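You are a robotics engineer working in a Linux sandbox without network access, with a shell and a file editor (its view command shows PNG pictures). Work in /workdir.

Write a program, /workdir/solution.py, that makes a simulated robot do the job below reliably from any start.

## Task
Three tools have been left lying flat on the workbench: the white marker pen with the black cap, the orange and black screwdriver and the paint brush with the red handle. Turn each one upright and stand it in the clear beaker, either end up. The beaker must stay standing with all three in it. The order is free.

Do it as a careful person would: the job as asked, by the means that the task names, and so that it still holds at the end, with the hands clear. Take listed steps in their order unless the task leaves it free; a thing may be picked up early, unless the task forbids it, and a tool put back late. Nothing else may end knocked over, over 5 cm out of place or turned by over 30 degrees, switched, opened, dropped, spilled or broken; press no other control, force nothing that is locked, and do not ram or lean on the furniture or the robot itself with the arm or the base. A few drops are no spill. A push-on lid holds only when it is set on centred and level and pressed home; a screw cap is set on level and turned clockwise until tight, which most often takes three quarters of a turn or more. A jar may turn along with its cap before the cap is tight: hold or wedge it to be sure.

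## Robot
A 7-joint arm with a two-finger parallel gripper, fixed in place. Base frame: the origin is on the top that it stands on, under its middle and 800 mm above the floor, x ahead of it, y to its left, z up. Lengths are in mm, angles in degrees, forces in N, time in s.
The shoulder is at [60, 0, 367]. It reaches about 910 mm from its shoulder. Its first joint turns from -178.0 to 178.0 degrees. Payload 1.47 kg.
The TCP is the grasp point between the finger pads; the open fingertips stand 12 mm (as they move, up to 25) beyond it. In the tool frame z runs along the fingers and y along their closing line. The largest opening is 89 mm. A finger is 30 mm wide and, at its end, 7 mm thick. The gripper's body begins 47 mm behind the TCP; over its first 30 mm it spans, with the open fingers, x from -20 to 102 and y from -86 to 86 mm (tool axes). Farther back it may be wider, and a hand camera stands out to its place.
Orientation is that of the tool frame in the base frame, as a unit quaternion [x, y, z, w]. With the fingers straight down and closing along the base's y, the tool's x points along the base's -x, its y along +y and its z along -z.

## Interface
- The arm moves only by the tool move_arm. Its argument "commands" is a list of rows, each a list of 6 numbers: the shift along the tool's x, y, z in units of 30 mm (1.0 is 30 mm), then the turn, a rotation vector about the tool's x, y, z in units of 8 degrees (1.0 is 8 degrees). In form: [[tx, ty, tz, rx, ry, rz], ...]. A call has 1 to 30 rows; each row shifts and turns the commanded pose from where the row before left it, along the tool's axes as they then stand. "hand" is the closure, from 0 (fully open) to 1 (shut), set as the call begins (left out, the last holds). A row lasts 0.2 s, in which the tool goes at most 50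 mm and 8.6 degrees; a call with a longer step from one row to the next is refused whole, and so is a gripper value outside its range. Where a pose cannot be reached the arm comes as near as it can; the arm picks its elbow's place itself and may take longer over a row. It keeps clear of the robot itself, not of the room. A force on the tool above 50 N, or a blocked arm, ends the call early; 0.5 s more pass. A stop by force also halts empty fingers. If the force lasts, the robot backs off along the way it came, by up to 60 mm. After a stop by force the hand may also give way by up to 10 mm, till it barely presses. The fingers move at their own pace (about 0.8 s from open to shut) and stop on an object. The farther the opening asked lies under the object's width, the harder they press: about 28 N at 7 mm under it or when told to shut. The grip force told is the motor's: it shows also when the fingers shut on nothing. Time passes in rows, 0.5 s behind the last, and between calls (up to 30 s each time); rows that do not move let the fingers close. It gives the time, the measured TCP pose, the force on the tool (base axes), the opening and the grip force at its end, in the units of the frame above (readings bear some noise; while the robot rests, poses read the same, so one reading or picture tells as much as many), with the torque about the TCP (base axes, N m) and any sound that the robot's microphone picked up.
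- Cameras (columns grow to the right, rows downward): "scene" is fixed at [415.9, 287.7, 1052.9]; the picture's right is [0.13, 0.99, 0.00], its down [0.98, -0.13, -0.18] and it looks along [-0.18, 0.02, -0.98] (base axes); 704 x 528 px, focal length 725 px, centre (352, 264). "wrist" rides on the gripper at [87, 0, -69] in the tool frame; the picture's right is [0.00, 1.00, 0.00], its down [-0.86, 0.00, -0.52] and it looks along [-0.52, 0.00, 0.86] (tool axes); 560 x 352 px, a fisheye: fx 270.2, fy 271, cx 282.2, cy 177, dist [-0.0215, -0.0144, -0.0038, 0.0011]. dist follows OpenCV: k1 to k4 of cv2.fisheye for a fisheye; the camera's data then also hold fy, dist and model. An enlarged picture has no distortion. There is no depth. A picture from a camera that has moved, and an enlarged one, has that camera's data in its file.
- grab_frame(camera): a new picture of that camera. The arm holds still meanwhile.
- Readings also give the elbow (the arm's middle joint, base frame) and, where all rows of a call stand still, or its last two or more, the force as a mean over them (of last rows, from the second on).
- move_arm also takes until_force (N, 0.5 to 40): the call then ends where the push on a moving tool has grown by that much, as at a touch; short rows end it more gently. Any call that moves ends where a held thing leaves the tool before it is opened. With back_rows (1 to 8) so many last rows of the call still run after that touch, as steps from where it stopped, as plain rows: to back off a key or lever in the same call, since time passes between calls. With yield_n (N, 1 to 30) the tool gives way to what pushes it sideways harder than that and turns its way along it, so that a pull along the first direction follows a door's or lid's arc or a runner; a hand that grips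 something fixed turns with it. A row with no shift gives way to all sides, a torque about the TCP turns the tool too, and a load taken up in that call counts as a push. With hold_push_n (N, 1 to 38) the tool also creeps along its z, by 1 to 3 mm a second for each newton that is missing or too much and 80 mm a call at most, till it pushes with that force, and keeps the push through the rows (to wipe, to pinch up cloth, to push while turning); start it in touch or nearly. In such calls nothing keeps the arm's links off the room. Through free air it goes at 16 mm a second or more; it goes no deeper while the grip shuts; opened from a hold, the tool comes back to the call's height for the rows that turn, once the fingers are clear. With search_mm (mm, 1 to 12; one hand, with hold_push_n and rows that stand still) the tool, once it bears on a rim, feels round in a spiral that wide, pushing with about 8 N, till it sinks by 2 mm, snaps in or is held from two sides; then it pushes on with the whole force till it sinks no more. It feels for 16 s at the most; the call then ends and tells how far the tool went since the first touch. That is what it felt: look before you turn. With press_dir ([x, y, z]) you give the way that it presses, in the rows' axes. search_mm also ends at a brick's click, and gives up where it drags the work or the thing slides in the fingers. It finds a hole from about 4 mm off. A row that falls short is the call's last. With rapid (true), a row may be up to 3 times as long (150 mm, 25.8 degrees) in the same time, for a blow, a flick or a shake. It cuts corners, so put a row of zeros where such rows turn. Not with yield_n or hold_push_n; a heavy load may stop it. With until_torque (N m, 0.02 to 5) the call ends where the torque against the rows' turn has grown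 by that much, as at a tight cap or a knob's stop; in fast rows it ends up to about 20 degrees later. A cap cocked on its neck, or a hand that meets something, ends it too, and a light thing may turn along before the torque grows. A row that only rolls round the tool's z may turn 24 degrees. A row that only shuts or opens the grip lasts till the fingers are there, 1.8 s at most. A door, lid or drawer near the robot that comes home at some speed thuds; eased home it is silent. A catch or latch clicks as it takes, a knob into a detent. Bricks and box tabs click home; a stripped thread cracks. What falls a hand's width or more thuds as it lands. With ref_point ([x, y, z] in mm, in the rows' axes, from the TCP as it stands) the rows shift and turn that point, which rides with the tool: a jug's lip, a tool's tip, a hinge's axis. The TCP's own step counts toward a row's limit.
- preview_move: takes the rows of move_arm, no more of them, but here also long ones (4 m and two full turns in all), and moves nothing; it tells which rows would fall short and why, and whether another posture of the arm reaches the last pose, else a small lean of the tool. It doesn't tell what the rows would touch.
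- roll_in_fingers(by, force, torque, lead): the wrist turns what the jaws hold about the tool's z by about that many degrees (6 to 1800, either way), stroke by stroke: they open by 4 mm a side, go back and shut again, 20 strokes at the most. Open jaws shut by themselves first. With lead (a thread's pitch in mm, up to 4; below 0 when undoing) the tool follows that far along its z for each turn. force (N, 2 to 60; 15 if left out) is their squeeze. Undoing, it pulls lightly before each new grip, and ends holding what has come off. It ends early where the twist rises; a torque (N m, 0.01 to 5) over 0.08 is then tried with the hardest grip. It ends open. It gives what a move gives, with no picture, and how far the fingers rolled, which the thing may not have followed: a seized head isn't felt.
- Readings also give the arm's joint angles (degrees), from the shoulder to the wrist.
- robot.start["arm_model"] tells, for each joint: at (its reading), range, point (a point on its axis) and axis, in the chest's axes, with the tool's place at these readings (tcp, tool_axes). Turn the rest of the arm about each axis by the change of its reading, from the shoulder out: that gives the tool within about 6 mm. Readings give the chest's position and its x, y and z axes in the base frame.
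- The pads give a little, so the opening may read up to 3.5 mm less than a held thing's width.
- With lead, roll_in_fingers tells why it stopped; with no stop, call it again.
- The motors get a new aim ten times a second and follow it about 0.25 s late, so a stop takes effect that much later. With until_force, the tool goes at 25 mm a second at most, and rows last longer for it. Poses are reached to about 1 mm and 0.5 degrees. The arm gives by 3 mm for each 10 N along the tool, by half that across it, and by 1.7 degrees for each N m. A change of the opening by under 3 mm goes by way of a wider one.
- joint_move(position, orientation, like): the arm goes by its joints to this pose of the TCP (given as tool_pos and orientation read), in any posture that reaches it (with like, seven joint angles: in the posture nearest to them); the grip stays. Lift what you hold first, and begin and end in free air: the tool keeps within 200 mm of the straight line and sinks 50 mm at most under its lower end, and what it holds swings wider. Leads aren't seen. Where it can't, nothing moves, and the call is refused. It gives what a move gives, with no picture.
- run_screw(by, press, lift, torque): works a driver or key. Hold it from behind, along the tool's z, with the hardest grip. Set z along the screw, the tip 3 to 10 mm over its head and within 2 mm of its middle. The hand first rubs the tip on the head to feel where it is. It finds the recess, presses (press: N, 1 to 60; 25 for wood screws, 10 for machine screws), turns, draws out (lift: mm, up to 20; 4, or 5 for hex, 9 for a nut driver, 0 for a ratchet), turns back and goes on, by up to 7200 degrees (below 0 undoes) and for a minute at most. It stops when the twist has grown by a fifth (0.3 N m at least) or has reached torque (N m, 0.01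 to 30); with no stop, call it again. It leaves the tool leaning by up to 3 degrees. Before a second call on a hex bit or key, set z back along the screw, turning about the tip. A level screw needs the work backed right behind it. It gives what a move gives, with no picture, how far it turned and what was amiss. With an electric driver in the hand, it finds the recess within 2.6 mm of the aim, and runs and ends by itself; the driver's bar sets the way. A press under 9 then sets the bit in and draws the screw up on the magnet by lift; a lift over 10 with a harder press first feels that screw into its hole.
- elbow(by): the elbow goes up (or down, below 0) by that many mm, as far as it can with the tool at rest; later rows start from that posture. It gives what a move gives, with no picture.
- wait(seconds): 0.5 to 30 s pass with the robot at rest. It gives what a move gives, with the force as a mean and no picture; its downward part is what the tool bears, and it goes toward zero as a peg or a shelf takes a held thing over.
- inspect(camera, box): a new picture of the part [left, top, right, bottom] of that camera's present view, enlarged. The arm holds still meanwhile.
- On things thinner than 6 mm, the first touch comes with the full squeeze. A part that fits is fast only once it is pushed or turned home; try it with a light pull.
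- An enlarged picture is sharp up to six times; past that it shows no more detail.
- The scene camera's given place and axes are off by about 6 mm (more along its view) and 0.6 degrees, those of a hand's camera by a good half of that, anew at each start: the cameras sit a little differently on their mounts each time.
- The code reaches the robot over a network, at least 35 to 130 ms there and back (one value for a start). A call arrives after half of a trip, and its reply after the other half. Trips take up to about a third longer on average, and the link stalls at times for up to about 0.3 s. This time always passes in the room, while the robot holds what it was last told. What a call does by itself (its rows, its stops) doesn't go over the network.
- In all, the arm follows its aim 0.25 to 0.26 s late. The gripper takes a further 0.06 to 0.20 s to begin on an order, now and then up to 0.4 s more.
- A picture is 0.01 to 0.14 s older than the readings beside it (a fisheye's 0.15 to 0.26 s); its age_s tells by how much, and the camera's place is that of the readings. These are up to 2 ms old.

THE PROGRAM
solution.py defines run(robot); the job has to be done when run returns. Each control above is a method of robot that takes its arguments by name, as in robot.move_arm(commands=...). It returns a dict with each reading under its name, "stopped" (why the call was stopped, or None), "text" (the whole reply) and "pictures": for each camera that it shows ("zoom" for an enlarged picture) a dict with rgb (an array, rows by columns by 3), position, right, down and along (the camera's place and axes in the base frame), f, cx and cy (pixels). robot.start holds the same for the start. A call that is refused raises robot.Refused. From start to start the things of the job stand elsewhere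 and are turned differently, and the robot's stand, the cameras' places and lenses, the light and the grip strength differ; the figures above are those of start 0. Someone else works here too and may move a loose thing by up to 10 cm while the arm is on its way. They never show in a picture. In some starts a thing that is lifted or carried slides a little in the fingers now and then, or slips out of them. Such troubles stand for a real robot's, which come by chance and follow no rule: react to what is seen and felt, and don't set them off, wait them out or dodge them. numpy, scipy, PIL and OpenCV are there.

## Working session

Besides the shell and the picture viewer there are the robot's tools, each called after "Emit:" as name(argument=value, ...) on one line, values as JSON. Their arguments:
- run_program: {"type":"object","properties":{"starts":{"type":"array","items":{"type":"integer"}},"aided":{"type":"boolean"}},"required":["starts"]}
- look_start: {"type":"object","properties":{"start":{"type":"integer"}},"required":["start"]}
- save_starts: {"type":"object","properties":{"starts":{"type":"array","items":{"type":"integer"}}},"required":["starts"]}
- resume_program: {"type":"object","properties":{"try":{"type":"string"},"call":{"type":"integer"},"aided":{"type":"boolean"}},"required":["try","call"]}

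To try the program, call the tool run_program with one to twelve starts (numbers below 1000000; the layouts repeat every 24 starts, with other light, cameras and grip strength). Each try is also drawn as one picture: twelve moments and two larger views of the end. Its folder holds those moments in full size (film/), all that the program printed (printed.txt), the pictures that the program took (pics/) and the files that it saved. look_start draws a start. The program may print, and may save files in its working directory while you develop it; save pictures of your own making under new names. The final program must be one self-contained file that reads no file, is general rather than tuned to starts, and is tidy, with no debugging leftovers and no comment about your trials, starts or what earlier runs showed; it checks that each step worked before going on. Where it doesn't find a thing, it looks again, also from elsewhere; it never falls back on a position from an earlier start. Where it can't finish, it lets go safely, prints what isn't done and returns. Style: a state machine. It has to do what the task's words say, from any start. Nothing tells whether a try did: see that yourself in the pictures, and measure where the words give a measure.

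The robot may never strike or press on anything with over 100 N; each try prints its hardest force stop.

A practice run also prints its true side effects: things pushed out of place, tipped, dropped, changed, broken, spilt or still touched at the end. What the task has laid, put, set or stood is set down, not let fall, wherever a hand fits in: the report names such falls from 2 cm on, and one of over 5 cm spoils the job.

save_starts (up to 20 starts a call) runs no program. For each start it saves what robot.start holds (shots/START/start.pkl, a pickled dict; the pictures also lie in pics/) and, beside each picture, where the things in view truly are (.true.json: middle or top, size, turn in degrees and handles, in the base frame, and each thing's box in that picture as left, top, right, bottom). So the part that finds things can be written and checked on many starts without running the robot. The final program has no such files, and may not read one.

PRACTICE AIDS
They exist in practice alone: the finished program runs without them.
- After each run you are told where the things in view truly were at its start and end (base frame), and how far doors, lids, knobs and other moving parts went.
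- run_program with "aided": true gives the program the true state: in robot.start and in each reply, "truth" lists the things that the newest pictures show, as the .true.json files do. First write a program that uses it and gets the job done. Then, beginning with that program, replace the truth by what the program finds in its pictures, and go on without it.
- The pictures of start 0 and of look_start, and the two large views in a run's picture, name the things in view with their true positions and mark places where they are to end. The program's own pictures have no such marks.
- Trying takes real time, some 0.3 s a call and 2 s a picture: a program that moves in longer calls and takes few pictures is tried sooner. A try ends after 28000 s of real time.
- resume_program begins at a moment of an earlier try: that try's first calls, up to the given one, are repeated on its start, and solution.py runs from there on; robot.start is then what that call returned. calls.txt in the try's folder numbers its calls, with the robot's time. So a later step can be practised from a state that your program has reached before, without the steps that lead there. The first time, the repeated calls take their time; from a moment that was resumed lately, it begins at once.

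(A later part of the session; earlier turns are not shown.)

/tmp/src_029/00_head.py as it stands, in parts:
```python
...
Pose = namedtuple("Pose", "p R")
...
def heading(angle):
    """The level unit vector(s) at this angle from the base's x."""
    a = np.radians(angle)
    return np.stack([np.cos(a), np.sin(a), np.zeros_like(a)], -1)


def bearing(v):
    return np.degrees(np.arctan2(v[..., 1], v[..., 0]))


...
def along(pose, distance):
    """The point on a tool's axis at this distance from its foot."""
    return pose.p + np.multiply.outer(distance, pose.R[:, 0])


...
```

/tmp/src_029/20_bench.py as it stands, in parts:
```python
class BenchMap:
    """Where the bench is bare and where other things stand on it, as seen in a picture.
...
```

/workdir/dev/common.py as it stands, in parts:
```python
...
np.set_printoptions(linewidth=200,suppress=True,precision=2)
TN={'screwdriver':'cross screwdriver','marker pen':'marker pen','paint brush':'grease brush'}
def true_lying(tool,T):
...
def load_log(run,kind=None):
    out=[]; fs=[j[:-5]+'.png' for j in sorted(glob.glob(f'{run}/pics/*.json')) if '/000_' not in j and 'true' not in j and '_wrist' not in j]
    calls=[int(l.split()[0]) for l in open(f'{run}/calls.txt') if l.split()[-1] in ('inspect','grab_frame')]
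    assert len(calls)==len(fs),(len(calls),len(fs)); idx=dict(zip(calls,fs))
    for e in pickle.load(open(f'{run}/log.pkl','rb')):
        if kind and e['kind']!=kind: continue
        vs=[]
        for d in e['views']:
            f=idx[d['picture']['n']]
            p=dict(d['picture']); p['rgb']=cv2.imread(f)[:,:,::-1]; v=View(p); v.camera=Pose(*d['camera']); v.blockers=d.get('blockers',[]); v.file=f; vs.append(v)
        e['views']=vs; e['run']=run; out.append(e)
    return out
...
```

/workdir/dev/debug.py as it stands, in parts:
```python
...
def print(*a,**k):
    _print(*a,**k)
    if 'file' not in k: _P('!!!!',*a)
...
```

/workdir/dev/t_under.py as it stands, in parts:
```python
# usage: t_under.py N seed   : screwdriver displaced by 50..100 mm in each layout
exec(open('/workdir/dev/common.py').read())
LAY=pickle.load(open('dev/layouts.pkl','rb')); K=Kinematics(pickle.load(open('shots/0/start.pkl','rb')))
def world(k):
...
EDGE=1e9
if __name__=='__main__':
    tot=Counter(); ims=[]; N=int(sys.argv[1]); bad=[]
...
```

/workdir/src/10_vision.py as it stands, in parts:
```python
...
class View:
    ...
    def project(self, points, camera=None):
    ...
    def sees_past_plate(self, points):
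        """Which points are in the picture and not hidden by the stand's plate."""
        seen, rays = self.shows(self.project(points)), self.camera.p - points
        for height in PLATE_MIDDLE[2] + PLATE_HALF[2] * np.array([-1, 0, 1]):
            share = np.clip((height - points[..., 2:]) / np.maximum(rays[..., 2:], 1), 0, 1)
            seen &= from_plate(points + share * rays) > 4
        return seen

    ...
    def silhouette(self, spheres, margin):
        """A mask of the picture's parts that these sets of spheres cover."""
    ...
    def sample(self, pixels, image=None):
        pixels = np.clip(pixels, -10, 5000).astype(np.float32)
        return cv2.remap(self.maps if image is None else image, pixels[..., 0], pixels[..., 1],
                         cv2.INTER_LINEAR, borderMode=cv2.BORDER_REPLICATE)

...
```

View /workdir/dev/t.png

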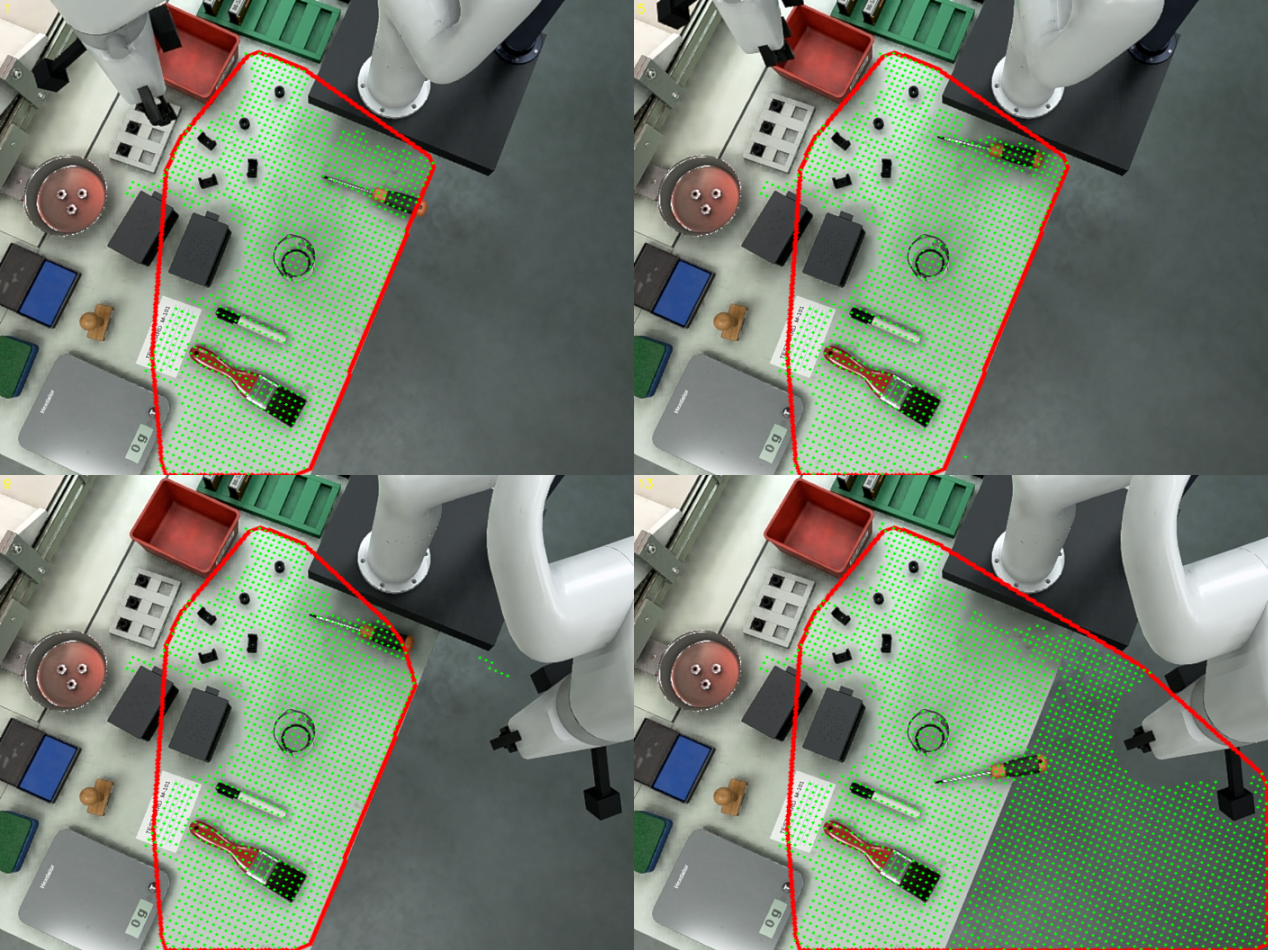

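```bash
cd /workdir; grep -n "bench" dev/*.py -l; cat > dev/t_floor.py <<'EOF'
# usage: t_floor.py part  : bare area beyond the bench's front edge, for all logged maps
exec(open('/workdir/dev/common.py').read())
LAY=pickle.load(open('dev/layouts.pkl','rb'))
def edge(k):
    m=Pose(*LAY[k%24]['P']['marker pen']); return along(m,67),heading(bearing(m.R[:,0]))
def cases():
    seen=set()
    for run in sorted(glob.glob('runs/0*_start*'),reverse=True):
        k=int(run.split('start')[-1])
        if k in seen or not os.path.exists(run+'/log.pkl'): continue
        try: L=[e for e in pickle.load(open(run+'/log.pkl','rb')) if e['kind']=='bench']
        except Exception: continue
        if L and 'blockers' in L[0]['views'][0]: seen.add(k); yield run,k
if __name__=='__main__':
  for run,k in list(cases())[int(sys.argv[1])::2]:
    try: L=load_log(run,'bench')
    except Exception as x: print(run,'skip',type(x).__name__); continue
    c,n=edge(k); M=None; out=[]; st=[]
    for e in L[:8]:
        v=e['views'][0]; M=BenchMap(v,e['known'],M); d=(M.grid-c)@n
        out.append((int((M.room[d>215]>15).sum()),int(d[M.inland>0].max()),int((M.bare&(d<190)).sum()//1000)))
    px=v.project(M.grid); seen=v.sees_past_plate(M.grid)&(v.sample(px,v.silhouette(v.blockers,10))==0); light=np.log(v.sample(px,cv2.GaussianBlur(v.rgb,(0,0),1.0))+15).mean(2)
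    b=light[M.bare&seen&(d<180)&(M.room>15)]; f=light[seen&(d>215)]; lv=np.percentile(b,60)
    print(run[5:],'floor',max(o[0] for o in out),'edge',min(o[1] for o in out),max(o[1] for o in out),'area',min(o[2] for o in out),max(o[2] for o in out),'bench p1,p5 %s floor p50,p90,p98 %s'%(np.percentile(b,[1,5])-lv,np.percentile(f,[50,90,98])-lv if len(f) else None),flush=True)
EOF
python dev/t_floor.py 0 > /tmp/f0.txt & python dev/t_floor.py 1 > /tmp/f1.txt; wait; cat /tmp/f0.txt /tmp/f1.txt | sort | cut -c1-130
```

```text
dev/a5.py
dev/debug.py
dev/e2.py
dev/mk_layouts.py
dev/t_1336.py
dev/t_carry.py
dev/t_moves.py
dev/t_rake.py
dev/t_under.py
013_start48 floor 0 edge 191 196 area 25 25 bench p1,p5 [-0.47 -0.18] floor p50,p90,p98 [-0.63 -0.46 -0.41]
013_start49 floor 0 edge 195 204 area 28 28 bench p1,p5 [-1.03 -0.21] floor p50,p90,p98 [-0.71 -0.52 -0.38]
013_start50 floor 0 edge 189 195 area 25 26 bench p1,p5 [-1.15 -0.33] floor p50,p90,p98 [-0.7  -0.4  -0.33]
013_start51 floor 0 edge 202 206 area 26 27 bench p1,p5 [-0.64 -0.17] floor p50,p90,p98 [-0.63 -0.39 -0.32]
013_start52 floor 0 edge 200 211 area 27 29 bench p1,p5 [-1.13 -0.29] floor p50,p90,p98 [-0.57 -0.45 -0.42]
013_start53 floor 34575 edge 193 751 area 25 27 bench p1,p5 [-0.53 -0.26] floor p50,p90,p98 [-0.67 -0.5  -0.47]
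013_start54 floor 0 edge 191 196 area 24 28 bench p1,p5 [-0.75 -0.22] floor p50,p90,p98 [-0.66 -0.48 -0.44]
013_start55 floor 0 edge 192 197 area 28 29 bench p1,p5 [-1.05 -0.19] floor p50,p90,p98 [-0.55 -0.38 -0.34]
013_start56 floor 0 edge 192 201 area 25 27 bench p1,p5 [-2.18 -0.46] floor p50,p90,p98 [-0.5  -0.35 -0.32]
013_start57 floor 0 edge 192 196 area 27 28 bench p1,p5 [-1.06 -0.26] floor p50,p90,p98 [-0.62 -0.5  -0.37]
013_start58 floor 0 edge 196 205 area 27 27 bench p1,p5 [-1.2  -0.23] floor p50,p90,p98 [-0.57 -0.29 -0.26]
013_start59 floor 0 edge 194 209 area 25 27 bench p1,p5 [-0.88 -0.19] floor p50,p90,p98 [-0.62 -0.37 -0.33]
015_start72 floor 0 edge 196 204 area 24 25 bench p1,p5 [-1.12 -0.24] floor p50,p90,p98 [-0.76 -0.61 -0.52]
015_start74 floor 0 edge 196 211 area 24 27 bench p1,p5 [-0.96 -0.28] floor p50,p90,p98 [-0.69 -0.47 -0.43]
015_start76 floor 0 edge 194 215 area 27 28 bench p1,p5 [-1.11 -0.33] floor p50,p90,p98 [-0.56 -0.4  -0.35]
015_start77 floor 0 edge 198 200 area 27 29 bench p1,p5 [-1.01 -0.21] floor p50,p90,p98 [-0.63 -0.38 -0.33]
015_start79 floor 0 edge 194 202 area 29 31 bench p1,p5 [-1.1  -0.22] floor p50,p90,p98 [-0.72 -0.48 -0.36]
015_start80 floor 0 edge 192 195 area 28 29 bench p1,p5 [-0.94 -0.39] floor p50,p90,p98 [-0.62 -0.47 -0.43]
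015_start81 floor 0 edge 197 200 area 26 27 bench p1,p5 [-1.04 -0.43] floor p50,p90,p98 [-0.6  -0.46 -0.42]
015_start82 floor 0 edge 194 202 area 25 26 bench p1,p5 [-0.98 -0.2 ] floor p50,p90,p98 [-0.66 -0.51 -0.41]
015_start83 floor 0 edge 194 201 area 23 26 bench p1,p5 [-0.63 -0.22] floor p50,p90,p98 [-0.68 -0.41 -0.3 ]
016_start1322 floor 0 edge 172 191 area 21 25 bench p1,p5 [-1.69 -0.74] floor p50,p90,p98 [-0.73 -0.45 -0.37]
016_start1323 floor 0 edge 195 201 area 25 26 bench p1,p5 [-1.96 -0.73] floor p50,p90,p98 [-0.61 -0.49 -0.45]
016_start1324 floor 0 edge 202 216 area 25 26 bench p1,p5 [-1.87 -0.67] floor p50,p90,p98 [-0.34 -0.29 -0.26]
016_start1325 floor 0 edge 200 208 area 21 25 bench p1,p5 [-1.86 -0.56] floor p50,p90,p98 [-0.76 -0.54 -0.45]
016_start1327 floor 0 edge 195 196 area 23 28 bench p1,p5 [-1.49 -0.55] floor p50,p90,p98 [-0.79 -0.5  -0.43]
016_start1330 floor 0 edge 194 211 area 24 25 bench p1,p5 [-1.82 -0.68] floor p50,p90,p98 [-0.65 -0.36 -0.32]
016_start75 floor 0 edge 199 203 area 25 26 bench p1,p5 [-1.32 -0.21] floor p50,p90,p98 [-0.69 -0.57 -0.48]
017_start101 floor 0 edge 171 216 area 24 24 bench p1,p5 [-0.57 -0.23] floor p50,p90,p98 [-0.77 -0.63 -0.56]
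017_start105 floor 0 edge 198 207 area 22 23 bench p1,p5 [-1.8  -0.65] floor p50,p90,p98 [-0.62 -0.44 -0.36]
017_start73 floor 0 edge 193 202 area 28 28 bench p1,p5 [-0.94 -0.2 ] floor p50,p90,p98 [-0.66 -0.41 -0.32]
017_start78 floor 0 edge 183 195 area 27 27 bench p1,p5 [-1.41 -0.26] floor p50,p90,p98 [-0.56 -0.38 -0.34]
017_start96 floor 0 edge 196 219 area 27 29 bench p1,p5 [-1.98 -0.43] floor p50,p90,p98 [-0.59 -0.36 -0.31]
017_start97 floor 0 edge 195 227 area 27 29 bench p1,p5 [-1.13 -0.23] floor p50,p90,p98 [-0.53 -0.31 -0.27]
018_start1416 floor 0 edge 194 196 area 24 27 bench p1,p5 [-1.81 -0.39] floor p50,p90,p98 [-0.68 -0.51 -0.39]
018_start1417 floor 0 edge 198 207 area 29 31 bench p1,p5 [-0.95 -0.25] floor p50,p90,p98 [-0.58 -0.43 -0.4 ]
018_start1421 floor 0 edge 198 206 area 28 28 bench p1,p5 [-1.66 -0.27] floor p50,p90,p98 [-0.57 -0.47 -0.43]
018_start1422 floor 0 edge 189 197 area 24 24 bench p1,p5 [-1.95 -0.55] floor p50,p90,p98 [-0.56 -0.49 -0.46]
020_start16 floor 0 edge 193 214 area 25 28 bench p1,p5 [-1.16 -0.49] floor p50,p90,p98 [-0.63 -0.32 -0.28]
021_start1320 floor 0 edge 191 196 area 24 25 bench p1,p5 [-1.86 -0.38] floor p50,p90,p98 [-0.7  -0.49 -0.38]
021_start1332 floor 0 edge 187 194 area 28 28 bench p1,p5 [-1.97 -0.69] floor p50,p90,p98 [-0.56 -0.45 -0.41]
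021_start1335 floor 0 edge 206 213 area 26 27 bench p1,p5 [-1.91 -0.7 ] floor p50,p90,p98 [-0.63 -0.26 -0.22]
021_start1336 floor 0 edge 192 194 area 24 25 bench p1,p5 [-1.48 -0.68] floor p50,p90,p98 [-0.59 -0.52  0.09]
022_start36 floor 0 edge 195 198 area 29 29 bench p1,p5 [-1.03 -0.27] floor p50,p90,p98 [-0.54 -0.45 -0.43]
022_start37 floor 54 edge 184 238 area 25 28 bench p1,p5 [-0.64 -0.21] floor p50,p90,p98 [-0.56 -0.4  -0.35]
022_start38 floor 0 edge 194 214 area 23 24 bench p1,p5 [-1.23 -0.19] floor p50,p90,p98 [-0.64 -0.48 -0.44]
022_start39 floor 0 edge 205 206 area 25 27 bench p1,p5 [-0.87 -0.23] floor p50,p90,p98 [-0.58 -0.42 -0.38]
022_start40 floor 0 edge 177 196 area 19 22 bench p1,p5 [-1.16 -0.16] floor p50,p90,p98 [-0.69 -0.48 -0.38]
022_start41 floor 0 edge 194 196 area 24 25 bench p1,p5 [-1.79 -0.42] floor p50,p90,p98 [-0.64 -0.5  -0.46]
023_start120 floor 0 edge 213 215 area 26 26 bench p1,p5 [-1.93 -0.51] floor p50,p90,p98 [-0.59 -0.34 -0.31]
023_start121 floor 0 edge 173 200 area 28 29 bench p1,p5 [-0.71 -0.24] floor p50,p90,p98 [-0.66 -0.42 -0.37]
023_start122 floor 0 edge 191 199 area 24 27 bench p1,p5 [-1.92 -0.6 ] floor p50,p90,p98 [-0.68 -0.51 -0.33]
023_start123 floor 0 edge 187 197 area 25 26 bench p1,p5 [-0.4  -0.21] floor p50,p90,p98 [-0.7  -0.44 -0.39]
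023_start124 floor 0 edge 202 217 area 29 30 bench p1,p5 [-2.04 -0.36] floor p50,p90,p98 [-0.57 -0.29 -0.26]
023_start125 floor 0 edge 194 202 area 26 27 bench p1,p5 [-0.59 -0.27] floor p50,p90,p98 [-0.69 -0.52 -0.48]
023_start126 floor 0 edge 191 196 area 27 27 bench p1,p5 [-1.53 -0.22] floor p50,p90,p98 [-0.41 -0.34 -0.3 ]
023_start127 floor 0 edge 192 199 area 27 28 bench p1,p5 [-1.65 -0.5 ] floor p50,p90,p98 [-0.59 -0.33 -0.29]
023_start128 floor 0 edge 194 203 area 27 28 bench p1,p5 [-0.92 -0.4 ] floor p50,p90,p98 [-0.67 -0.54 -0.51]
023_start129 floor 0 edge 198 203 area 30 31 bench p1,p5 [-0.86 -0.3 ] floor p50,p90,p98 [-0.66 -0.49 -0.33]
023_start130 floor 0 edge 198 202 area 22 25 bench p1,p5 [-0.95 -0.21] floor p50,p90,p98 [-0.67 -0.48 -0.42]
023_start131 floor 0 edge 192 203 area 25 25 bench p1,p5 [-1.34 -0.23] floor p50,p90,p98 [-0.63 -0.38 -0.35]
030_start1300 floor 0 edge 190 208 area 26 28 bench p1,p5 [-1.96 -0.66] floor p50,p90,p98 [-0.65 -0.47 -0.33]
030_start1306 floor 0 edge 188 195 area 26 27 bench p1,p5 [-1.66 -0.61] floor p50,p90,p98 [-0.68 -0.45 -0.4 ]
030_start1344 floor 0 edge 194 199 area 26 26 bench p1,p5 [-1.92 -0.46] floor p50,p90,p98 [-0.63 -0.44 -0.39]
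034_start1352 floor 0 edge 192 192 area 26 28 bench p1,p5 [-1.96 -0.78] floor p50,p90,p98 [-0.59 -0.32 -0.28]
035_start1368 floor 0 edge 178 195 area 24 26 bench p1,p5 [-2.12 -0.64] floor p50,p90,p98 [-0.77 -0.58 -0.53]
035_start1372 floor 0 edge 200 204 area 26 29 bench p1,p5 [-2.07 -0.71] floor p50,p90,p98 [-0.52 -0.33 -0.3 ]
035_start1376 floor 14240 edge 183 706 area 24 24 bench p1,p5 [-1.94 -0.84] floor p50,p90,p98 [-0.68 -0.53 -0.47]
035_start1378 floor 0 edge 192 195 area 20 24 bench p1,p5 [-1.82 -0.5 ] floor p50,p90,p98 [-0.64 -0.43 -0.37]
runs/014_start1200 skip KeyError
runs/014_start1202 skip KeyError
runs/014_start1203 skip KeyError
runs/014_start1204 skip KeyError
runs/014_start1205 skip KeyError
runs/014_start1207 skip KeyError
runs/015_start1201 skip KeyError
runs/015_start1206 skip KeyError
runs/029_start144004 skip AssertionError
runs/032_start1304 skip AssertionError
```

```bash
cd /workdir && wc -l src/*.py && cat src/20_bench.py
```

```text
  156 src/00_head.py
  381 src/10_vision.py
   43 src/15_eyes.py
   65 src/20_bench.py
  304 src/30_arm.py
  241 src/40_plans.py
  125 src/45_beaker.py
  521 src/50_job.py
 1836 total
class BenchMap:
    """Where the bench is bare and where other things stand on it, as seen in a picture.

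    `known` are sets of spheres that cover the job's own things; these count as bare bench.
    What the picture does not show is taken over from an `earlier` map.
    """
    STEP = 3.0
    CLUTTER_HEIGHT = 62.0

    def __init__(self, view, known, earlier=None):
        self.view, self.grid = view, level_grid((100, 0), 900, self.STEP, 0.0)
        self.origin = self.grid[0, 0, :2]
        pixels = view.project(self.grid)
        seen = view.sees_past_plate(self.grid) & (view.sample(pixels, view.silhouette(view.blockers, 0)) == 0)
        colour = np.log(view.sample(pixels, cv2.GaussianBlur(view.rgb, (0, 0), 1.0)) + 15)
        slope = np.hypot(ndimage.sobel(colour, 0), ndimage.sobel(colour, 1)).max(2) / 32
        smooth = ndimage.binary_opening((slope < 0.025) & seen)

        own = view.sample(pixels, view.silhouette(known, 12)) > 0
        covered = own & seen
        border = ndimage.binary_dilation(covered, iterations=4) & smooth & ~covered

        regions, count = ndimage.label(smooth & ~covered)
        labels = np.arange(count + 1)
        light = colour.mean(2)
        level = np.percentile(light[border], 60) if border.any() else np.inf
        beside = np.bincount(regions[border & (light > level - 0.3)], minlength=count + 1)
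        bright = ndimage.mean(light, regions, labels) > level - 0.35
        bench = ((beside > 15) & bright & (labels > 0))[regions]
        floor = ((np.bincount(regions.ravel()) * self.STEP ** 2 > 60000) & ~bright & (labels > 0))[regions]
        floor = ndimage.binary_closing(floor, iterations=8) & ~bench
        nearest = ndimage.distance_transform_edt(~(bench | floor), return_distances=False, return_indices=True)
        bare = bench | covered & bench[tuple(nearest)]
        self.bare = bare | ndimage.binary_fill_holes(bare) & (light > level - 0.35) & ~ndimage.binary_opening(
            ~bare, iterations=4)
        strange = (colour.min(2) < level - 0.7) & seen & ~(self.bare | floor | covered)
        self.clutter = ndimage.binary_opening(strange, iterations=2)
        if earlier is not None and np.allclose(earlier.view.camera.p, view.camera.p):
            self.bare |= earlier.bare & (smooth & (light > level - 0.35) | ~seen)
            self.clutter |= earlier.clutter & ~seen & ~own

        self.room = ndimage.distance_transform_edt(self.bare) * self.STEP
        top = np.zeros(seen.shape, np.uint8)
        solid = cv2.findNonZero(np.uint8(ndimage.binary_opening(self.bare, iterations=5)))
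        if solid is not None:
            cv2.fillConvexPoly(top, cv2.convexHull(solid), 1)
        self.inland = (ndimage.distance_transform_edt(top) - ndimage.distance_transform_edt(top == 0)) * self.STEP
        self.to_clutter = ndimage.distance_transform_edt(~self.clutter) * self.STEP

    def look_up(self, field, points):
        cells = np.clip(np.rint((points[..., :2] - self.origin) / self.STEP).astype(int), 0, len(field) - 1)
        return field[cells[..., 0], cells[..., 1]]


def tool_balls(tool, pose):
    """A row of spheres that covers a tool: centres and radii."""
    s = np.linspace(8, tool.length - 6, int(tool.length / 16))
    return along(pose, s), half_width(tool, s) + 1


def beaker_balls(centre):
    heights = np.linspace(0, RIM_HEIGHT, 6)
    return centre + np.outer(heights, UP), np.full(len(heights), RIM_RADIUS + 4)
```

```bash
cd /workdir && cat src/50_job.py
```

```text
# ---------------------------------------------------------------- the job

class Unsure(Exception):
    """The wrist camera does not show how the tool sits in the fingers."""


class Job:
    """The state machine. Each state is a method that returns the next state, or None at the end."""
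    MOST_PICKS = 16    # for each tool
    MOST_STEPS = 400

    def __init__(self, robot):
        self.robot, self.arm, self.eyes = robot, Arm(robot), Eyes(robot)
        self.overview = View(robot.start["pictures"]["scene"])
        self.bench = self.beaker = None
        self.lying, self.stood = {}, {}    # poses: on the bench, and about the beaker's centre
        self.unseen = set()                # tools that should be in the beaker but did not show there
        self.mistaken = []                 # (tool, pose) where a closer look showed no such tool
        self.failed = []                   # (tool, pose, grasp) that have been begun but have not got hold
        self.given_up = {}
        self.picks, self.misses = Counter(), Counter()
        self.picked_from = {}
        self.tool = self.grasp = self.place = self.stroke = self.insertion = None
        self.held = None                   # the pose of the tool in the hand's frame, while it is held
        self.way_out = None                # the hand's pose over the beaker, while the held tool is in it
        self.side = 0.0                    # the side of the beaker from which the last tool went in

    def run(self):
        state, steps = self.survey, 0
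        while state is not None:
            steps += 1
            if steps == self.MOST_STEPS:
                state = self.give_up
            try:
                state = state()
            except Dropped:
                print(f"The {self.tool.name} has slipped out of the fingers.")
                state = self.after_drop
            except Unsure:
                print(f"The {self.tool.name} does not sit in the fingers as it should.")
                state = self.after_slide
            except (Blocked, self.robot.Refused, ValueError, LookupError) as trouble:
                print(f"The step '{state.__name__}' has failed: {trouble}")
                self.misses["block"] += 1
                state = (self.after_block if self.misses["block"] < 10 else
                         self.give_up if self.misses["block"] < 13 else self.report)

    # -------- what is where

    def wanted(self):
        return [tool for tool in TOOLS if tool not in self.stood and tool not in self.given_up]

    def contents(self, without=None):
        """Spheres that cover the tools in the beaker."""
        return [tool_balls(tool, shifted(pose, self.beaker))
                for tool, pose in self.stood.items() if tool is not without]

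    def surroundings(self, without=None):
        things = [tool_balls(tool, pose) for tool, pose in self.lying.items() if tool is not without]
        return Surroundings(self.arm.kinematics, self.bench, self.beaker, things + self.contents(without))

    def look(self, size=350):
        """A steady, enlarged view from the wrist. The held tool's pose in the hand is taken from it."""
        self.arm.rest()
        view, hand = self.eyes.wrist(size), self.arm.pose
        blockers = [hand_in_view(hand, self.arm.opening)]
        if self.held is not None:
            gripped = compose(hand, in_hand(self.tool, self.grasp))
            last = compose(hand, self.held)
            pose, quality = find_held(view.behind(self.contents()), self.tool, gripped, last, self.grasp.at)
            if quality < (LIKELY if displacement(self.tool, last, pose) < 12 else SURE):
                raise Unsure
            self.held = compose(inverse(hand), pose)
            blockers.append(tool_balls(self.tool, pose))
        return view.behind(blockers)

    def views_from(self, goals, size=350):
        """Goes to each of these poses that the empty hand can get to, and looks from there."""
        for goal in goals:
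            around = self.surroundings()
            if around.allows(goal):
                try:
                    self.arm.travel(goal, around, FULL_OPENING)
                except OutOfReach:
                    continue
                yield self.look(size)

    def spot_beaker(self, view, reach, enough=FAIR):
        """The beaker's centre in this view: where it was last, or else within reach of there; or None."""
        contents = [tool_balls(tool, pose) for tool, pose in self.stood.items()]
        fits = find_beaker(view, view.aim() if self.beaker is None else self.beaker, reach, contents)
        if self.beaker is not None:
            centre, quality = fit_beaker([view], self.beaker, (8, 4, 2), contents)
            fits.append((centre, quality + LIKELY - enough))
        centre, quality = max(fits, key=lambda fit: fit[1], default=(None, 0))
        return centre if quality > LIKELY else None

    def spot_lying(self, view, tool, reach, skip=()):
        """A lying tool's pose in this view: where it was last, or else within reach of there; or None."""
        last = self.lying.get(tool)
        same, sameness = (None, 0) if last is None else fit_lying(view, tool, last, (10, 5, 2))
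        if sameness >= SURE:
            return same
        middle = view.aim() if last is None else along(last, tool.length / 2)
        for pose, quality in find_lying(view, tool, middle, reach):
            if quality > SURE and all(displacement(tool, pose, place) > 20 for other, place in skip if other is tool):
                return pose
        return same if sameness > LIKELY and displacement(tool, last, same) < 9 else None

    def note_lying(self, tool, pose):
        if pose is None:
            self.lying.pop(tool, None)
        else:
            self.lying[tool] = pose
            self.stood.pop(tool, None)
            self.unseen.discard(tool)

    def spot_contents(self, views):
        """Brings the poses of the tools in the beaker up to date, the last one first. Gives those not seen."""
        unseen = set()
        for tool, expected in reversed(list(self.stood.items())):
            pose, quality = find_standing([view.behind(self.contents(without=tool)) for view in views],
                                          tool, self.beaker, expected)
            if quality > LIKELY:
                self.stood[tool] = pose
            else:
                unseen.add(tool)
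        return unseen

    def map_bench(self, view):
        known = [tool_balls(tool, pose) for tool, pose in self.lying.items()] + self.contents()
        known += [] if self.beaker is None else [beaker_balls(self.beaker)]
        self.bench = BenchMap(view, known, self.bench)

    def close(self):
        """Closes the fingers. Tells whether they have stopped at the tool's width."""
        self.arm.set_fingers(0)
        if -4 < self.arm.opening - grip_width(self.tool, self.grasp.at) < 5:
            self.grasp = self.grasp._replace(skew=0)
            self.arm.least_width, self.held = 0.6 * self.arm.opening, in_hand(self.tool, self.grasp)
        return self.held is not None

    def park(self, least_turn=0):
        """Folds the arm away to the side where it hides least of the bench from the scene camera."""
        kinematics, around, middle = self.arm.kinematics, self.surroundings(), self.overview.aim()
        spots = (middle + np.arange(30, 301, 30.0)[:, None, None] * heading(np.arange(0, 360, 10.0))).reshape(-1, 3)
        angles = bearing(middle - kinematics.shoulder) + np.arange(-50, 51, 5)
        q = np.array([[angle, -22, 0, 132, 0, 70, 0] for angle in angles])
        seen = np.array([self.overview.behind([kinematics.body(one)]).sees(spots).sum() for one in q])
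        turn = np.abs(angles - self.arm.posture[0])
        q = q[np.argmax(np.where(around.clearance(q, FULL_OPENING) > 25, seen - turn / 30 - 500 * (turn < least_turn),
                                 -np.inf))]
        hand = kinematics.forward(q[None])[0]
        goal = Pose(hand.p[0], hand.R[0])
        if self.bench is None and self.arm.pose.p[2] > 300:
            self.arm.swing(goal, q)
        else:
            self.arm.travel(goal, around)

    # -------- states: finding things

    def survey(self):
        """Looks over the bench with the scene camera."""
        self.park(least_turn=50 * (self.misses["survey"] % 2))
        view = self.eyes.scene()
        beaker = self.spot_beaker(view, 500 if self.beaker is None else 160)
        if beaker is None and self.unseen == set(self.stood):
            self.beaker, self.stood, self.unseen = None, {}, set()
        elif beaker is not None and (self.beaker is None or np.linalg.norm(beaker - self.beaker) > 8):
            self.beaker = beaker
        for tool in self.wanted() + list(self.unseen):
            self.note_lying(tool, self.spot_lying(view, tool, 500, self.mistaken))
        self.map_bench(view.behind([self.arm.kinematics.body(self.arm.posture)]))
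        if self.beaker is None or any(tool not in self.lying for tool in self.wanted()):
            self.misses["survey"] += 1
            return self.survey if self.misses["survey"] % 2 else self.search
        self.misses["survey"] = 0
        return self.check if self.stood else self.choose

    def search(self):
        """Looks for what is missing with the wrist camera, from several places over the bench."""
        shoulder = self.arm.kinematics.shoulder
        missing = [tool for tool in self.wanted() + list(self.unseen) if tool not in self.lying]
        for view in self.views_from(vantage_points(shoulder, bearing(self.overview.aim() - shoulder))):
            if self.beaker is None:
                self.beaker = self.spot_beaker(view, 300)
            for tool in missing:
                self.note_lying(tool, self.spot_lying(view, tool, 300))
            missing = [tool for tool in missing if tool not in self.lying]
            if not missing and self.beaker is not None:
                break
        self.map_bench(self.bench.view)
        for tool in self.wanted():
            if self.beaker is None or tool not in self.lying:
                self.given_up[tool] = "the beaker was not found" if self.beaker is None else "it was not found"
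        return self.check if self.stood else self.choose

    def calibrate(self):
        """Looks at the beaker from several headings, which shows how both cameras sit."""
        self.misses["calibrate"] += 1
        views, centres = [], []
        for view in self.views_from(calibration_points(self.beaker, self.surroundings())):
            centre = self.spot_beaker(view, 140)
            if centre is not None:
                if views and np.linalg.norm(centre - self.beaker) > 20:    # it has been moved
                    views = []
                    break
                views.append(view)
                centres.append(centre)
                self.beaker = centre
        centre = self.eyes.calibrate(views, centres) if len(views) > 1 else None
        if centre is None:
            return self.survey
        self.beaker = centre
        self.park()
        seen_at = self.spot_beaker(self.eyes.scene(), 40)
        if seen_at is not None and np.linalg.norm(centre - seen_at) < 35:
            self.eyes.scene_shift += centre - seen_at
        return self.survey

    # -------- states: picking up

    def choose(self):
        """Picks the next tool and its grasp: to stand it up from where it lies, or first to lay it elsewhere."""
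        if self.wanted() and self.eyes.wrist_correction is None and self.misses["calibrate"] < 4:
            return self.calibrate
        for tool in self.wanted():
            if self.picks[tool] >= self.MOST_PICKS:
                self.given_up[tool] = "too many attempts failed"
                continue
            around, pose = self.surroundings(without=tool), self.lying[tool]
            failed = [grasp for other, place, grasp in self.failed
                      if other is tool and displacement(tool, place, pose) < 10]
            plan = plan_picking(tool, pose, around, failed)
            if under_plate(tool, pose) and (plan is None or len(failed) > 2) and self.misses["rake"] < 8:
                strokes = plan_raking(tool, pose, around)
                if strokes:
                    self.tool, self.stroke = tool, strokes[self.misses["rake"] % len(strokes)]
                    return self.rake
            if plan is None:
                continue
            if self.stood and self.misses["room"] < 4:
                held = in_hand(tool, raising_grasps(tool)[0])
                entry = plan_insertion(tool, held, self.beaker, self.stood, around, ALL_SIDES)
                if entry is None or entry.room < tool.least_room:
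                    self.misses["room"] += 1
                    return self.take_out
            self.tool, (self.grasp, self.place) = tool, plan
            return self.approach
        self.given_up.update({tool: "the hand cannot get at it" for tool in self.wanted()})
        return self.start_over if self.given_up and not self.misses["round"] else self.finish

    def rake(self):
        """Reaches under the plate with the shut fingers and pulls the tool's end out to where it can be gripped."""
        tool, expected = self.tool, self.lying[self.tool]
        outside, near, over, down, _, out = self.stroke
        self.misses["rake"] += 1
        self.arm.travel(outside, self.surroundings(), 0)
        pose = self.spot_lying(self.look(), tool, 130)
        if pose is not None and displacement(tool, expected, pose) > 20:
            self.lying[tool] = pose
            return self.choose
        self.arm.follow([near], 12)
        if not self.arm.follow([over], 4, touch=6):
            self.arm.follow([down], 2, touch=3)
        self.arm.follow([shifted(self.arm.pose, out.p - down.p)], 4, touch=15)
        self.arm.follow([outside], 8)
        return self.survey

    def approach(self):
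        """Looks at the tool from just above, and comes down round it."""
        tool, grasp, expected = self.tool, self.grasp, self.lying[self.tool]
        self.picks[tool] += 1
        self.misses["block"] = 0
        self.failed.append((tool, expected, grasp))
        self.arm.travel(descent(tool, expected, grasp)[0], self.surroundings(), open_width(tool, grasp))
        pose = self.spot_lying(self.look(), tool, 130)
        if pose is None:
            self.mistaken.append((tool, self.lying.pop(tool)))
            return self.survey
        self.lying[tool] = pose
        if displacement(tool, expected, pose) > 9 or under_plate(tool, pose) and not grasp.drag:
            return self.choose
        _, halfway, _, hand = descent(tool, pose, grasp)
        self.arm.follow([halfway])
        touched = self.arm.follow([shifted(hand, 2 * UP)], 5, touch=6)
        if not touched:
            self.lying[tool] = self.spot_lying(self.look(), tool, 110) or pose
        if touched or displacement(tool, pose, self.lying[tool]) > 6:
            self.arm.rise(LOOK_HEIGHT)
            return self.survey
        return self.grip

    def grip(self):
        """Closes the fingers, makes sure of the tool's width and lifts it."""
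        tool, grasp, pose = self.tool, self.grasp, self.lying[self.tool]
        hand, self.picked_from[tool] = grasp_pose(tool, pose, grasp), pose
        self.arm.settle(hand)
        if not self.close():
            return self.let_go
        del self.lying[tool], self.failed[-1]
        if grasp.drag:
            return self.drag
        self.arm.follow([shifted(hand, 12 * UP)], 6)
        self.arm.follow([shifted(hand, 80 * UP)], 18)
        if self.place is not None:
            return self.lay_down
        self.look()
        return self.carry

    def drag(self):
        """Draws the tool along the bench to where it can be lifted."""
        hand = grasp_pose(self.tool, self.place, self.grasp)
        self.arm.follow([shifted(self.arm.pose, 3 * UP), shifted(hand, 3 * UP), shifted(hand, UP)], 6)
        self.lying[self.tool] = self.place
        return self.let_go

    def lay_down(self):
        """Lays the held tool in its new place."""
        hand = grasp_pose(self.tool, self.place, self.grasp)
        load = tool_balls(self.tool, self.held)
        self.arm.travel(shifted(hand, 80 * UP), self.surroundings(), load=load, step=30, turn=6)
        self.arm.follow([shifted(hand, 45 * UP)], 15)
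        if not self.arm.follow([shifted(hand, 8 * UP)], 5, touch=7):
            self.arm.follow([shifted(hand, -UP)], 2, touch=4)
        self.lying[self.tool] = self.place
        return self.let_go

    def put_back(self):
        """Finds a place on the bench for the held tool, for a new try from there."""
        origin = self.picked_from[self.tool]
        _, self.place = plan_laying(self.tool, origin, [self.grasp], [0], self.surroundings()) or (None, origin)
        return self.lay_down

    def let_go(self):
        """Opens the fingers on the bench and goes up."""
        self.held = None
        self.arm.set_fingers(open_width(self.tool, self.grasp))
        self.arm.rise(25, 8)
        self.arm.rise(95)
        return self.survey

    # -------- states: standing a tool in the beaker

    def carry(self):
        """Turns the tool upright beside the beaker and looks at both."""
        tool, around = self.tool, self.surroundings()
        plan = plan_insertion(tool, self.held, self.beaker, self.stood, around, ALL_SIDES)
        if plan is None:
            return self.put_back
        goal = plan_waiting(plan.side, self.held, self.beaker, self.arm.opening, around)
        self.arm.travel(goal, around, load=tool_balls(tool, self.held), step=30, turn=6)
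        beaker = self.spot_beaker(self.look(), 130)
        if beaker is None:
            return self.put_back
        moved, self.beaker = np.linalg.norm(beaker - self.beaker), beaker
        if moved > 15:
            return self.put_back if self.stood else self.carry_again
        sides = plan.side + np.arange(-30, 31, 7.5)
        self.insertion = plan_insertion(tool, self.held, beaker, self.stood, self.surroundings(), sides)
        return self.carry_again if self.insertion is None else self.aim

    def carry_again(self):
        """Tries the same once more, but not for ever."""
        self.misses[self.tool] += 1
        return self.carry if self.misses[self.tool] % 3 else self.put_back

    def on_line(self, height):
        """The hand's pose with the tool on its line of entry, its foot this high above the beaker's floor."""
        return hand_for(self.insertion.line, self.insertion.side, self.beaker, self.held, height)

    def aim(self):
        """Brings the tool over the beaker's mouth and makes sure that the beaker is still there."""
        self.arm.follow([shifted(self.on_line(112), 45 * heading(self.insertion.side)), self.on_line(112)], 12, 4)
        beaker = self.spot_beaker(self.look(), 130, FAINT)
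        if beaker is None or np.linalg.norm(beaker - self.beaker) > 6:
            return self.carry_again
        self.beaker = (2 * self.beaker + beaker) / 3
        self.side, self.way_out = self.insertion.side, self.on_line(125)
        self.arm.settle(self.on_line(102))
        return self.insert

    def insert(self):
        """Lowers the tool along its line, by feel, until it is just above the beaker's floor."""
        for height, step in ((72, 2.0), (6, 3.5)):
            goal = self.on_line(height)
            if self.arm.follow([goal], step, touch=2.5) and self.arm.follow([goal], 1.5, touch=2.5):
                break
        before = self.held
        beaker = self.spot_beaker(self.look(), 130, FAINT)
        if displacement(self.tool, before, self.held) < 6:    # the look through the glass is the less exact one
            self.held = before
        pose = compose(self.arm.pose, self.held)
        if beaker is None or np.linalg.norm(at_mouth(pose) - beaker[:2]) > BORE_RADIUS or pose.p[2] > FLOOR_HEIGHT + 14:
            print(f"The {self.tool.name} has not reached the beaker's floor.")
            return self.withdraw
        self.beaker = beaker
        return self.release

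    def withdraw(self):
        """Draws the tool out of the beaker by the way that it went in, and away from it."""
        above, self.way_out = self.way_out, None
        self.arm.follow([above], 6, 2)
        self.arm.follow([shifted(above, 60 * heading(self.side))], 15)
        return self.put_back

    def release(self):
        """Moves the tool to where it is to stay, sets it on the floor and lets go of it."""
        tool, side, way = self.tool, self.side, self.insertion.way
        height = compose(self.arm.pose, self.held).p[2] - FLOOR_HEIGHT + 3
        self.arm.follow([shifted(self.arm.pose, 3 * UP)]
                        + [hand_for(line, side, self.beaker, self.held, height) for line in way], 3, 1.5)
        self.arm.follow([hand_for(way[-1], side, self.beaker, self.held, -5)], 1.0, touch=2)
        self.stood[tool] = shifted(compose(self.arm.pose, self.held), -self.beaker)
        return self.draw_back

    def draw_back(self):
        """Opens the fingers and draws them back from the standing tool."""
        self.held, self.way_out, self.misses["check"] = None, None, 0
        self.arm.set_fingers(grip_width(self.tool, self.tool.grip) + (22 if self.tool is BRUSH else 10))
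        self.arm.follow([shifted(self.arm.pose, 35 * heading(self.side) + 6 * UP)], 6)
        self.arm.follow([shifted(self.arm.pose, 55 * heading(self.side) + 15 * UP)], 20)
        return self.survey

    def take_out(self):
        """Takes hold of the tool that went in last, because it stands in the way of the next one."""
        tool = list(self.stood)[-1]
        self.tool, self.grasp = tool, raising_grasps(tool)[0]
        held = in_hand(tool, self.grasp)
        plan = plan_taking_out(tool, self.stood[tool], held, self.beaker, self.surroundings(without=tool))
        if plan is None or tool in self.unseen:
            return self.choose
        self.side, hand = plan
        self.arm.travel(shifted(hand, 80 * heading(self.side)), self.surroundings(), open_width(tool, self.grasp))
        self.arm.follow([shifted(hand, 35 * heading(self.side))], 15)
        if self.arm.follow([hand], 4, touch=3) or not self.close():
            return self.draw_back
        self.way_out = shifted(hand, 125 * self.stood.pop(tool).R[:, 0])
        self.arm.follow([shifted(self.arm.pose, 8 * UP)], 4)
        self.look()
        return self.withdraw

    def check(self):
        """Looks into the beaker from two sides or more, till all that should be in it has shown."""
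        views, self.unseen = [], set(self.stood)
        goals = (watching(self.beaker, self.side + turn) for turn in (-40, 40, -100, 100, 0, -70, 70, 180))
        for view in self.views_from(goals, 250):
            beaker = self.spot_beaker(view, 130)
            if beaker is None:
                continue
            views = views + [view] if np.linalg.norm(beaker - self.beaker) < 8 else [view]
            self.beaker = fit_beaker(views, beaker, (3, 2), [tool_balls(*item) for item in self.stood.items()])[0]
            if len(views) > 1:
                self.unseen = self.spot_contents(views)
                if not self.unseen or len(views) > 3:
                    break
        self.misses["check"] = self.misses["check"] + 1 if self.unseen else 0
        return {1: self.survey, 2: self.search}.get(self.misses["check"], self.choose)

    # -------- states: trouble, and the end

    def after_drop(self):
        """Takes the empty hand away. A tool lost upright near the beaker may have fallen into it."""
        pose, self.held, self.way_out = compose(self.arm.pose, self.held), None, None
        self.arm.follow([shifted(self.arm.pose, 3 * UP)], opening=open_width(self.tool, self.grasp), touch=10)
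        if pose.R[2, 0] < 0.8 or np.linalg.norm((pose.p - self.beaker)[:2]) > 70:
            return self.after_block
        self.side = bearing(pose.R[:, 2])
        self.stood[self.tool] = standing(np.zeros(2), np.zeros(2), self.side)
        self.unseen.add(self.tool)
        return self.draw_back

    def after_slide(self):
        """A tool in the beaker may have slid far down in the fingers, so it is to be drawn out farther."""
        if self.way_out is not None:
            self.way_out = shifted(self.way_out, (self.tool.length - self.grasp.at) * UP)
        return self.after_block

    def after_block(self):
        """Goes up, clear of whatever was in the way."""
        self.arm.rest()
        if self.way_out is not None:
            return self.withdraw
        if self.held is not None and self.grasp.drag:
            return self.let_go
        lowest = self.arm.pose.p[2] if self.held is None else compose(self.arm.pose, self.held).p[2]
        self.arm.rise(np.clip(150 - lowest, 25, 130), 10)
        return self.survey if self.held is None else self.put_back

    def start_over(self):
        """Gives what was given up a second chance, now that the other tools are out of the way."""
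        self.misses["round"] += 1
        self.given_up, self.mistaken, self.failed = {}, [], []
        return self.survey

    def give_up(self):
        """Lays down what is still in the hand, right below it."""
        self.misses["round"] += 1
        self.given_up.update({tool: "too much went wrong" for tool in self.wanted()})
        if self.held is None:
            return self.finish
        below = lying(self.tool, self.arm.pose.p, bearing(self.arm.pose.R[:, 1]) - 90 + 180 * self.grasp.flipped)
        hand = grasp_pose(self.tool, below, self.grasp)
        self.arm.follow([Pose(self.arm.pose.p, hand.R)], 15, 4)
        self.arm.follow([hand], 5, touch=6)
        return self.let_go

    def finish(self):
        self.park()
        return self.report

    def report(self):
        for tool in TOOLS:
            if tool in self.unseen:
                print(f"The {tool.name} was put in the beaker, but the last look did not show it there.")
            elif tool not in self.stood:
                print(f"Not done: the {tool.name} is not in the beaker; {self.given_up.get(tool, 'the arm is stuck')}.")


def run(robot):
    Job(robot).run()
```

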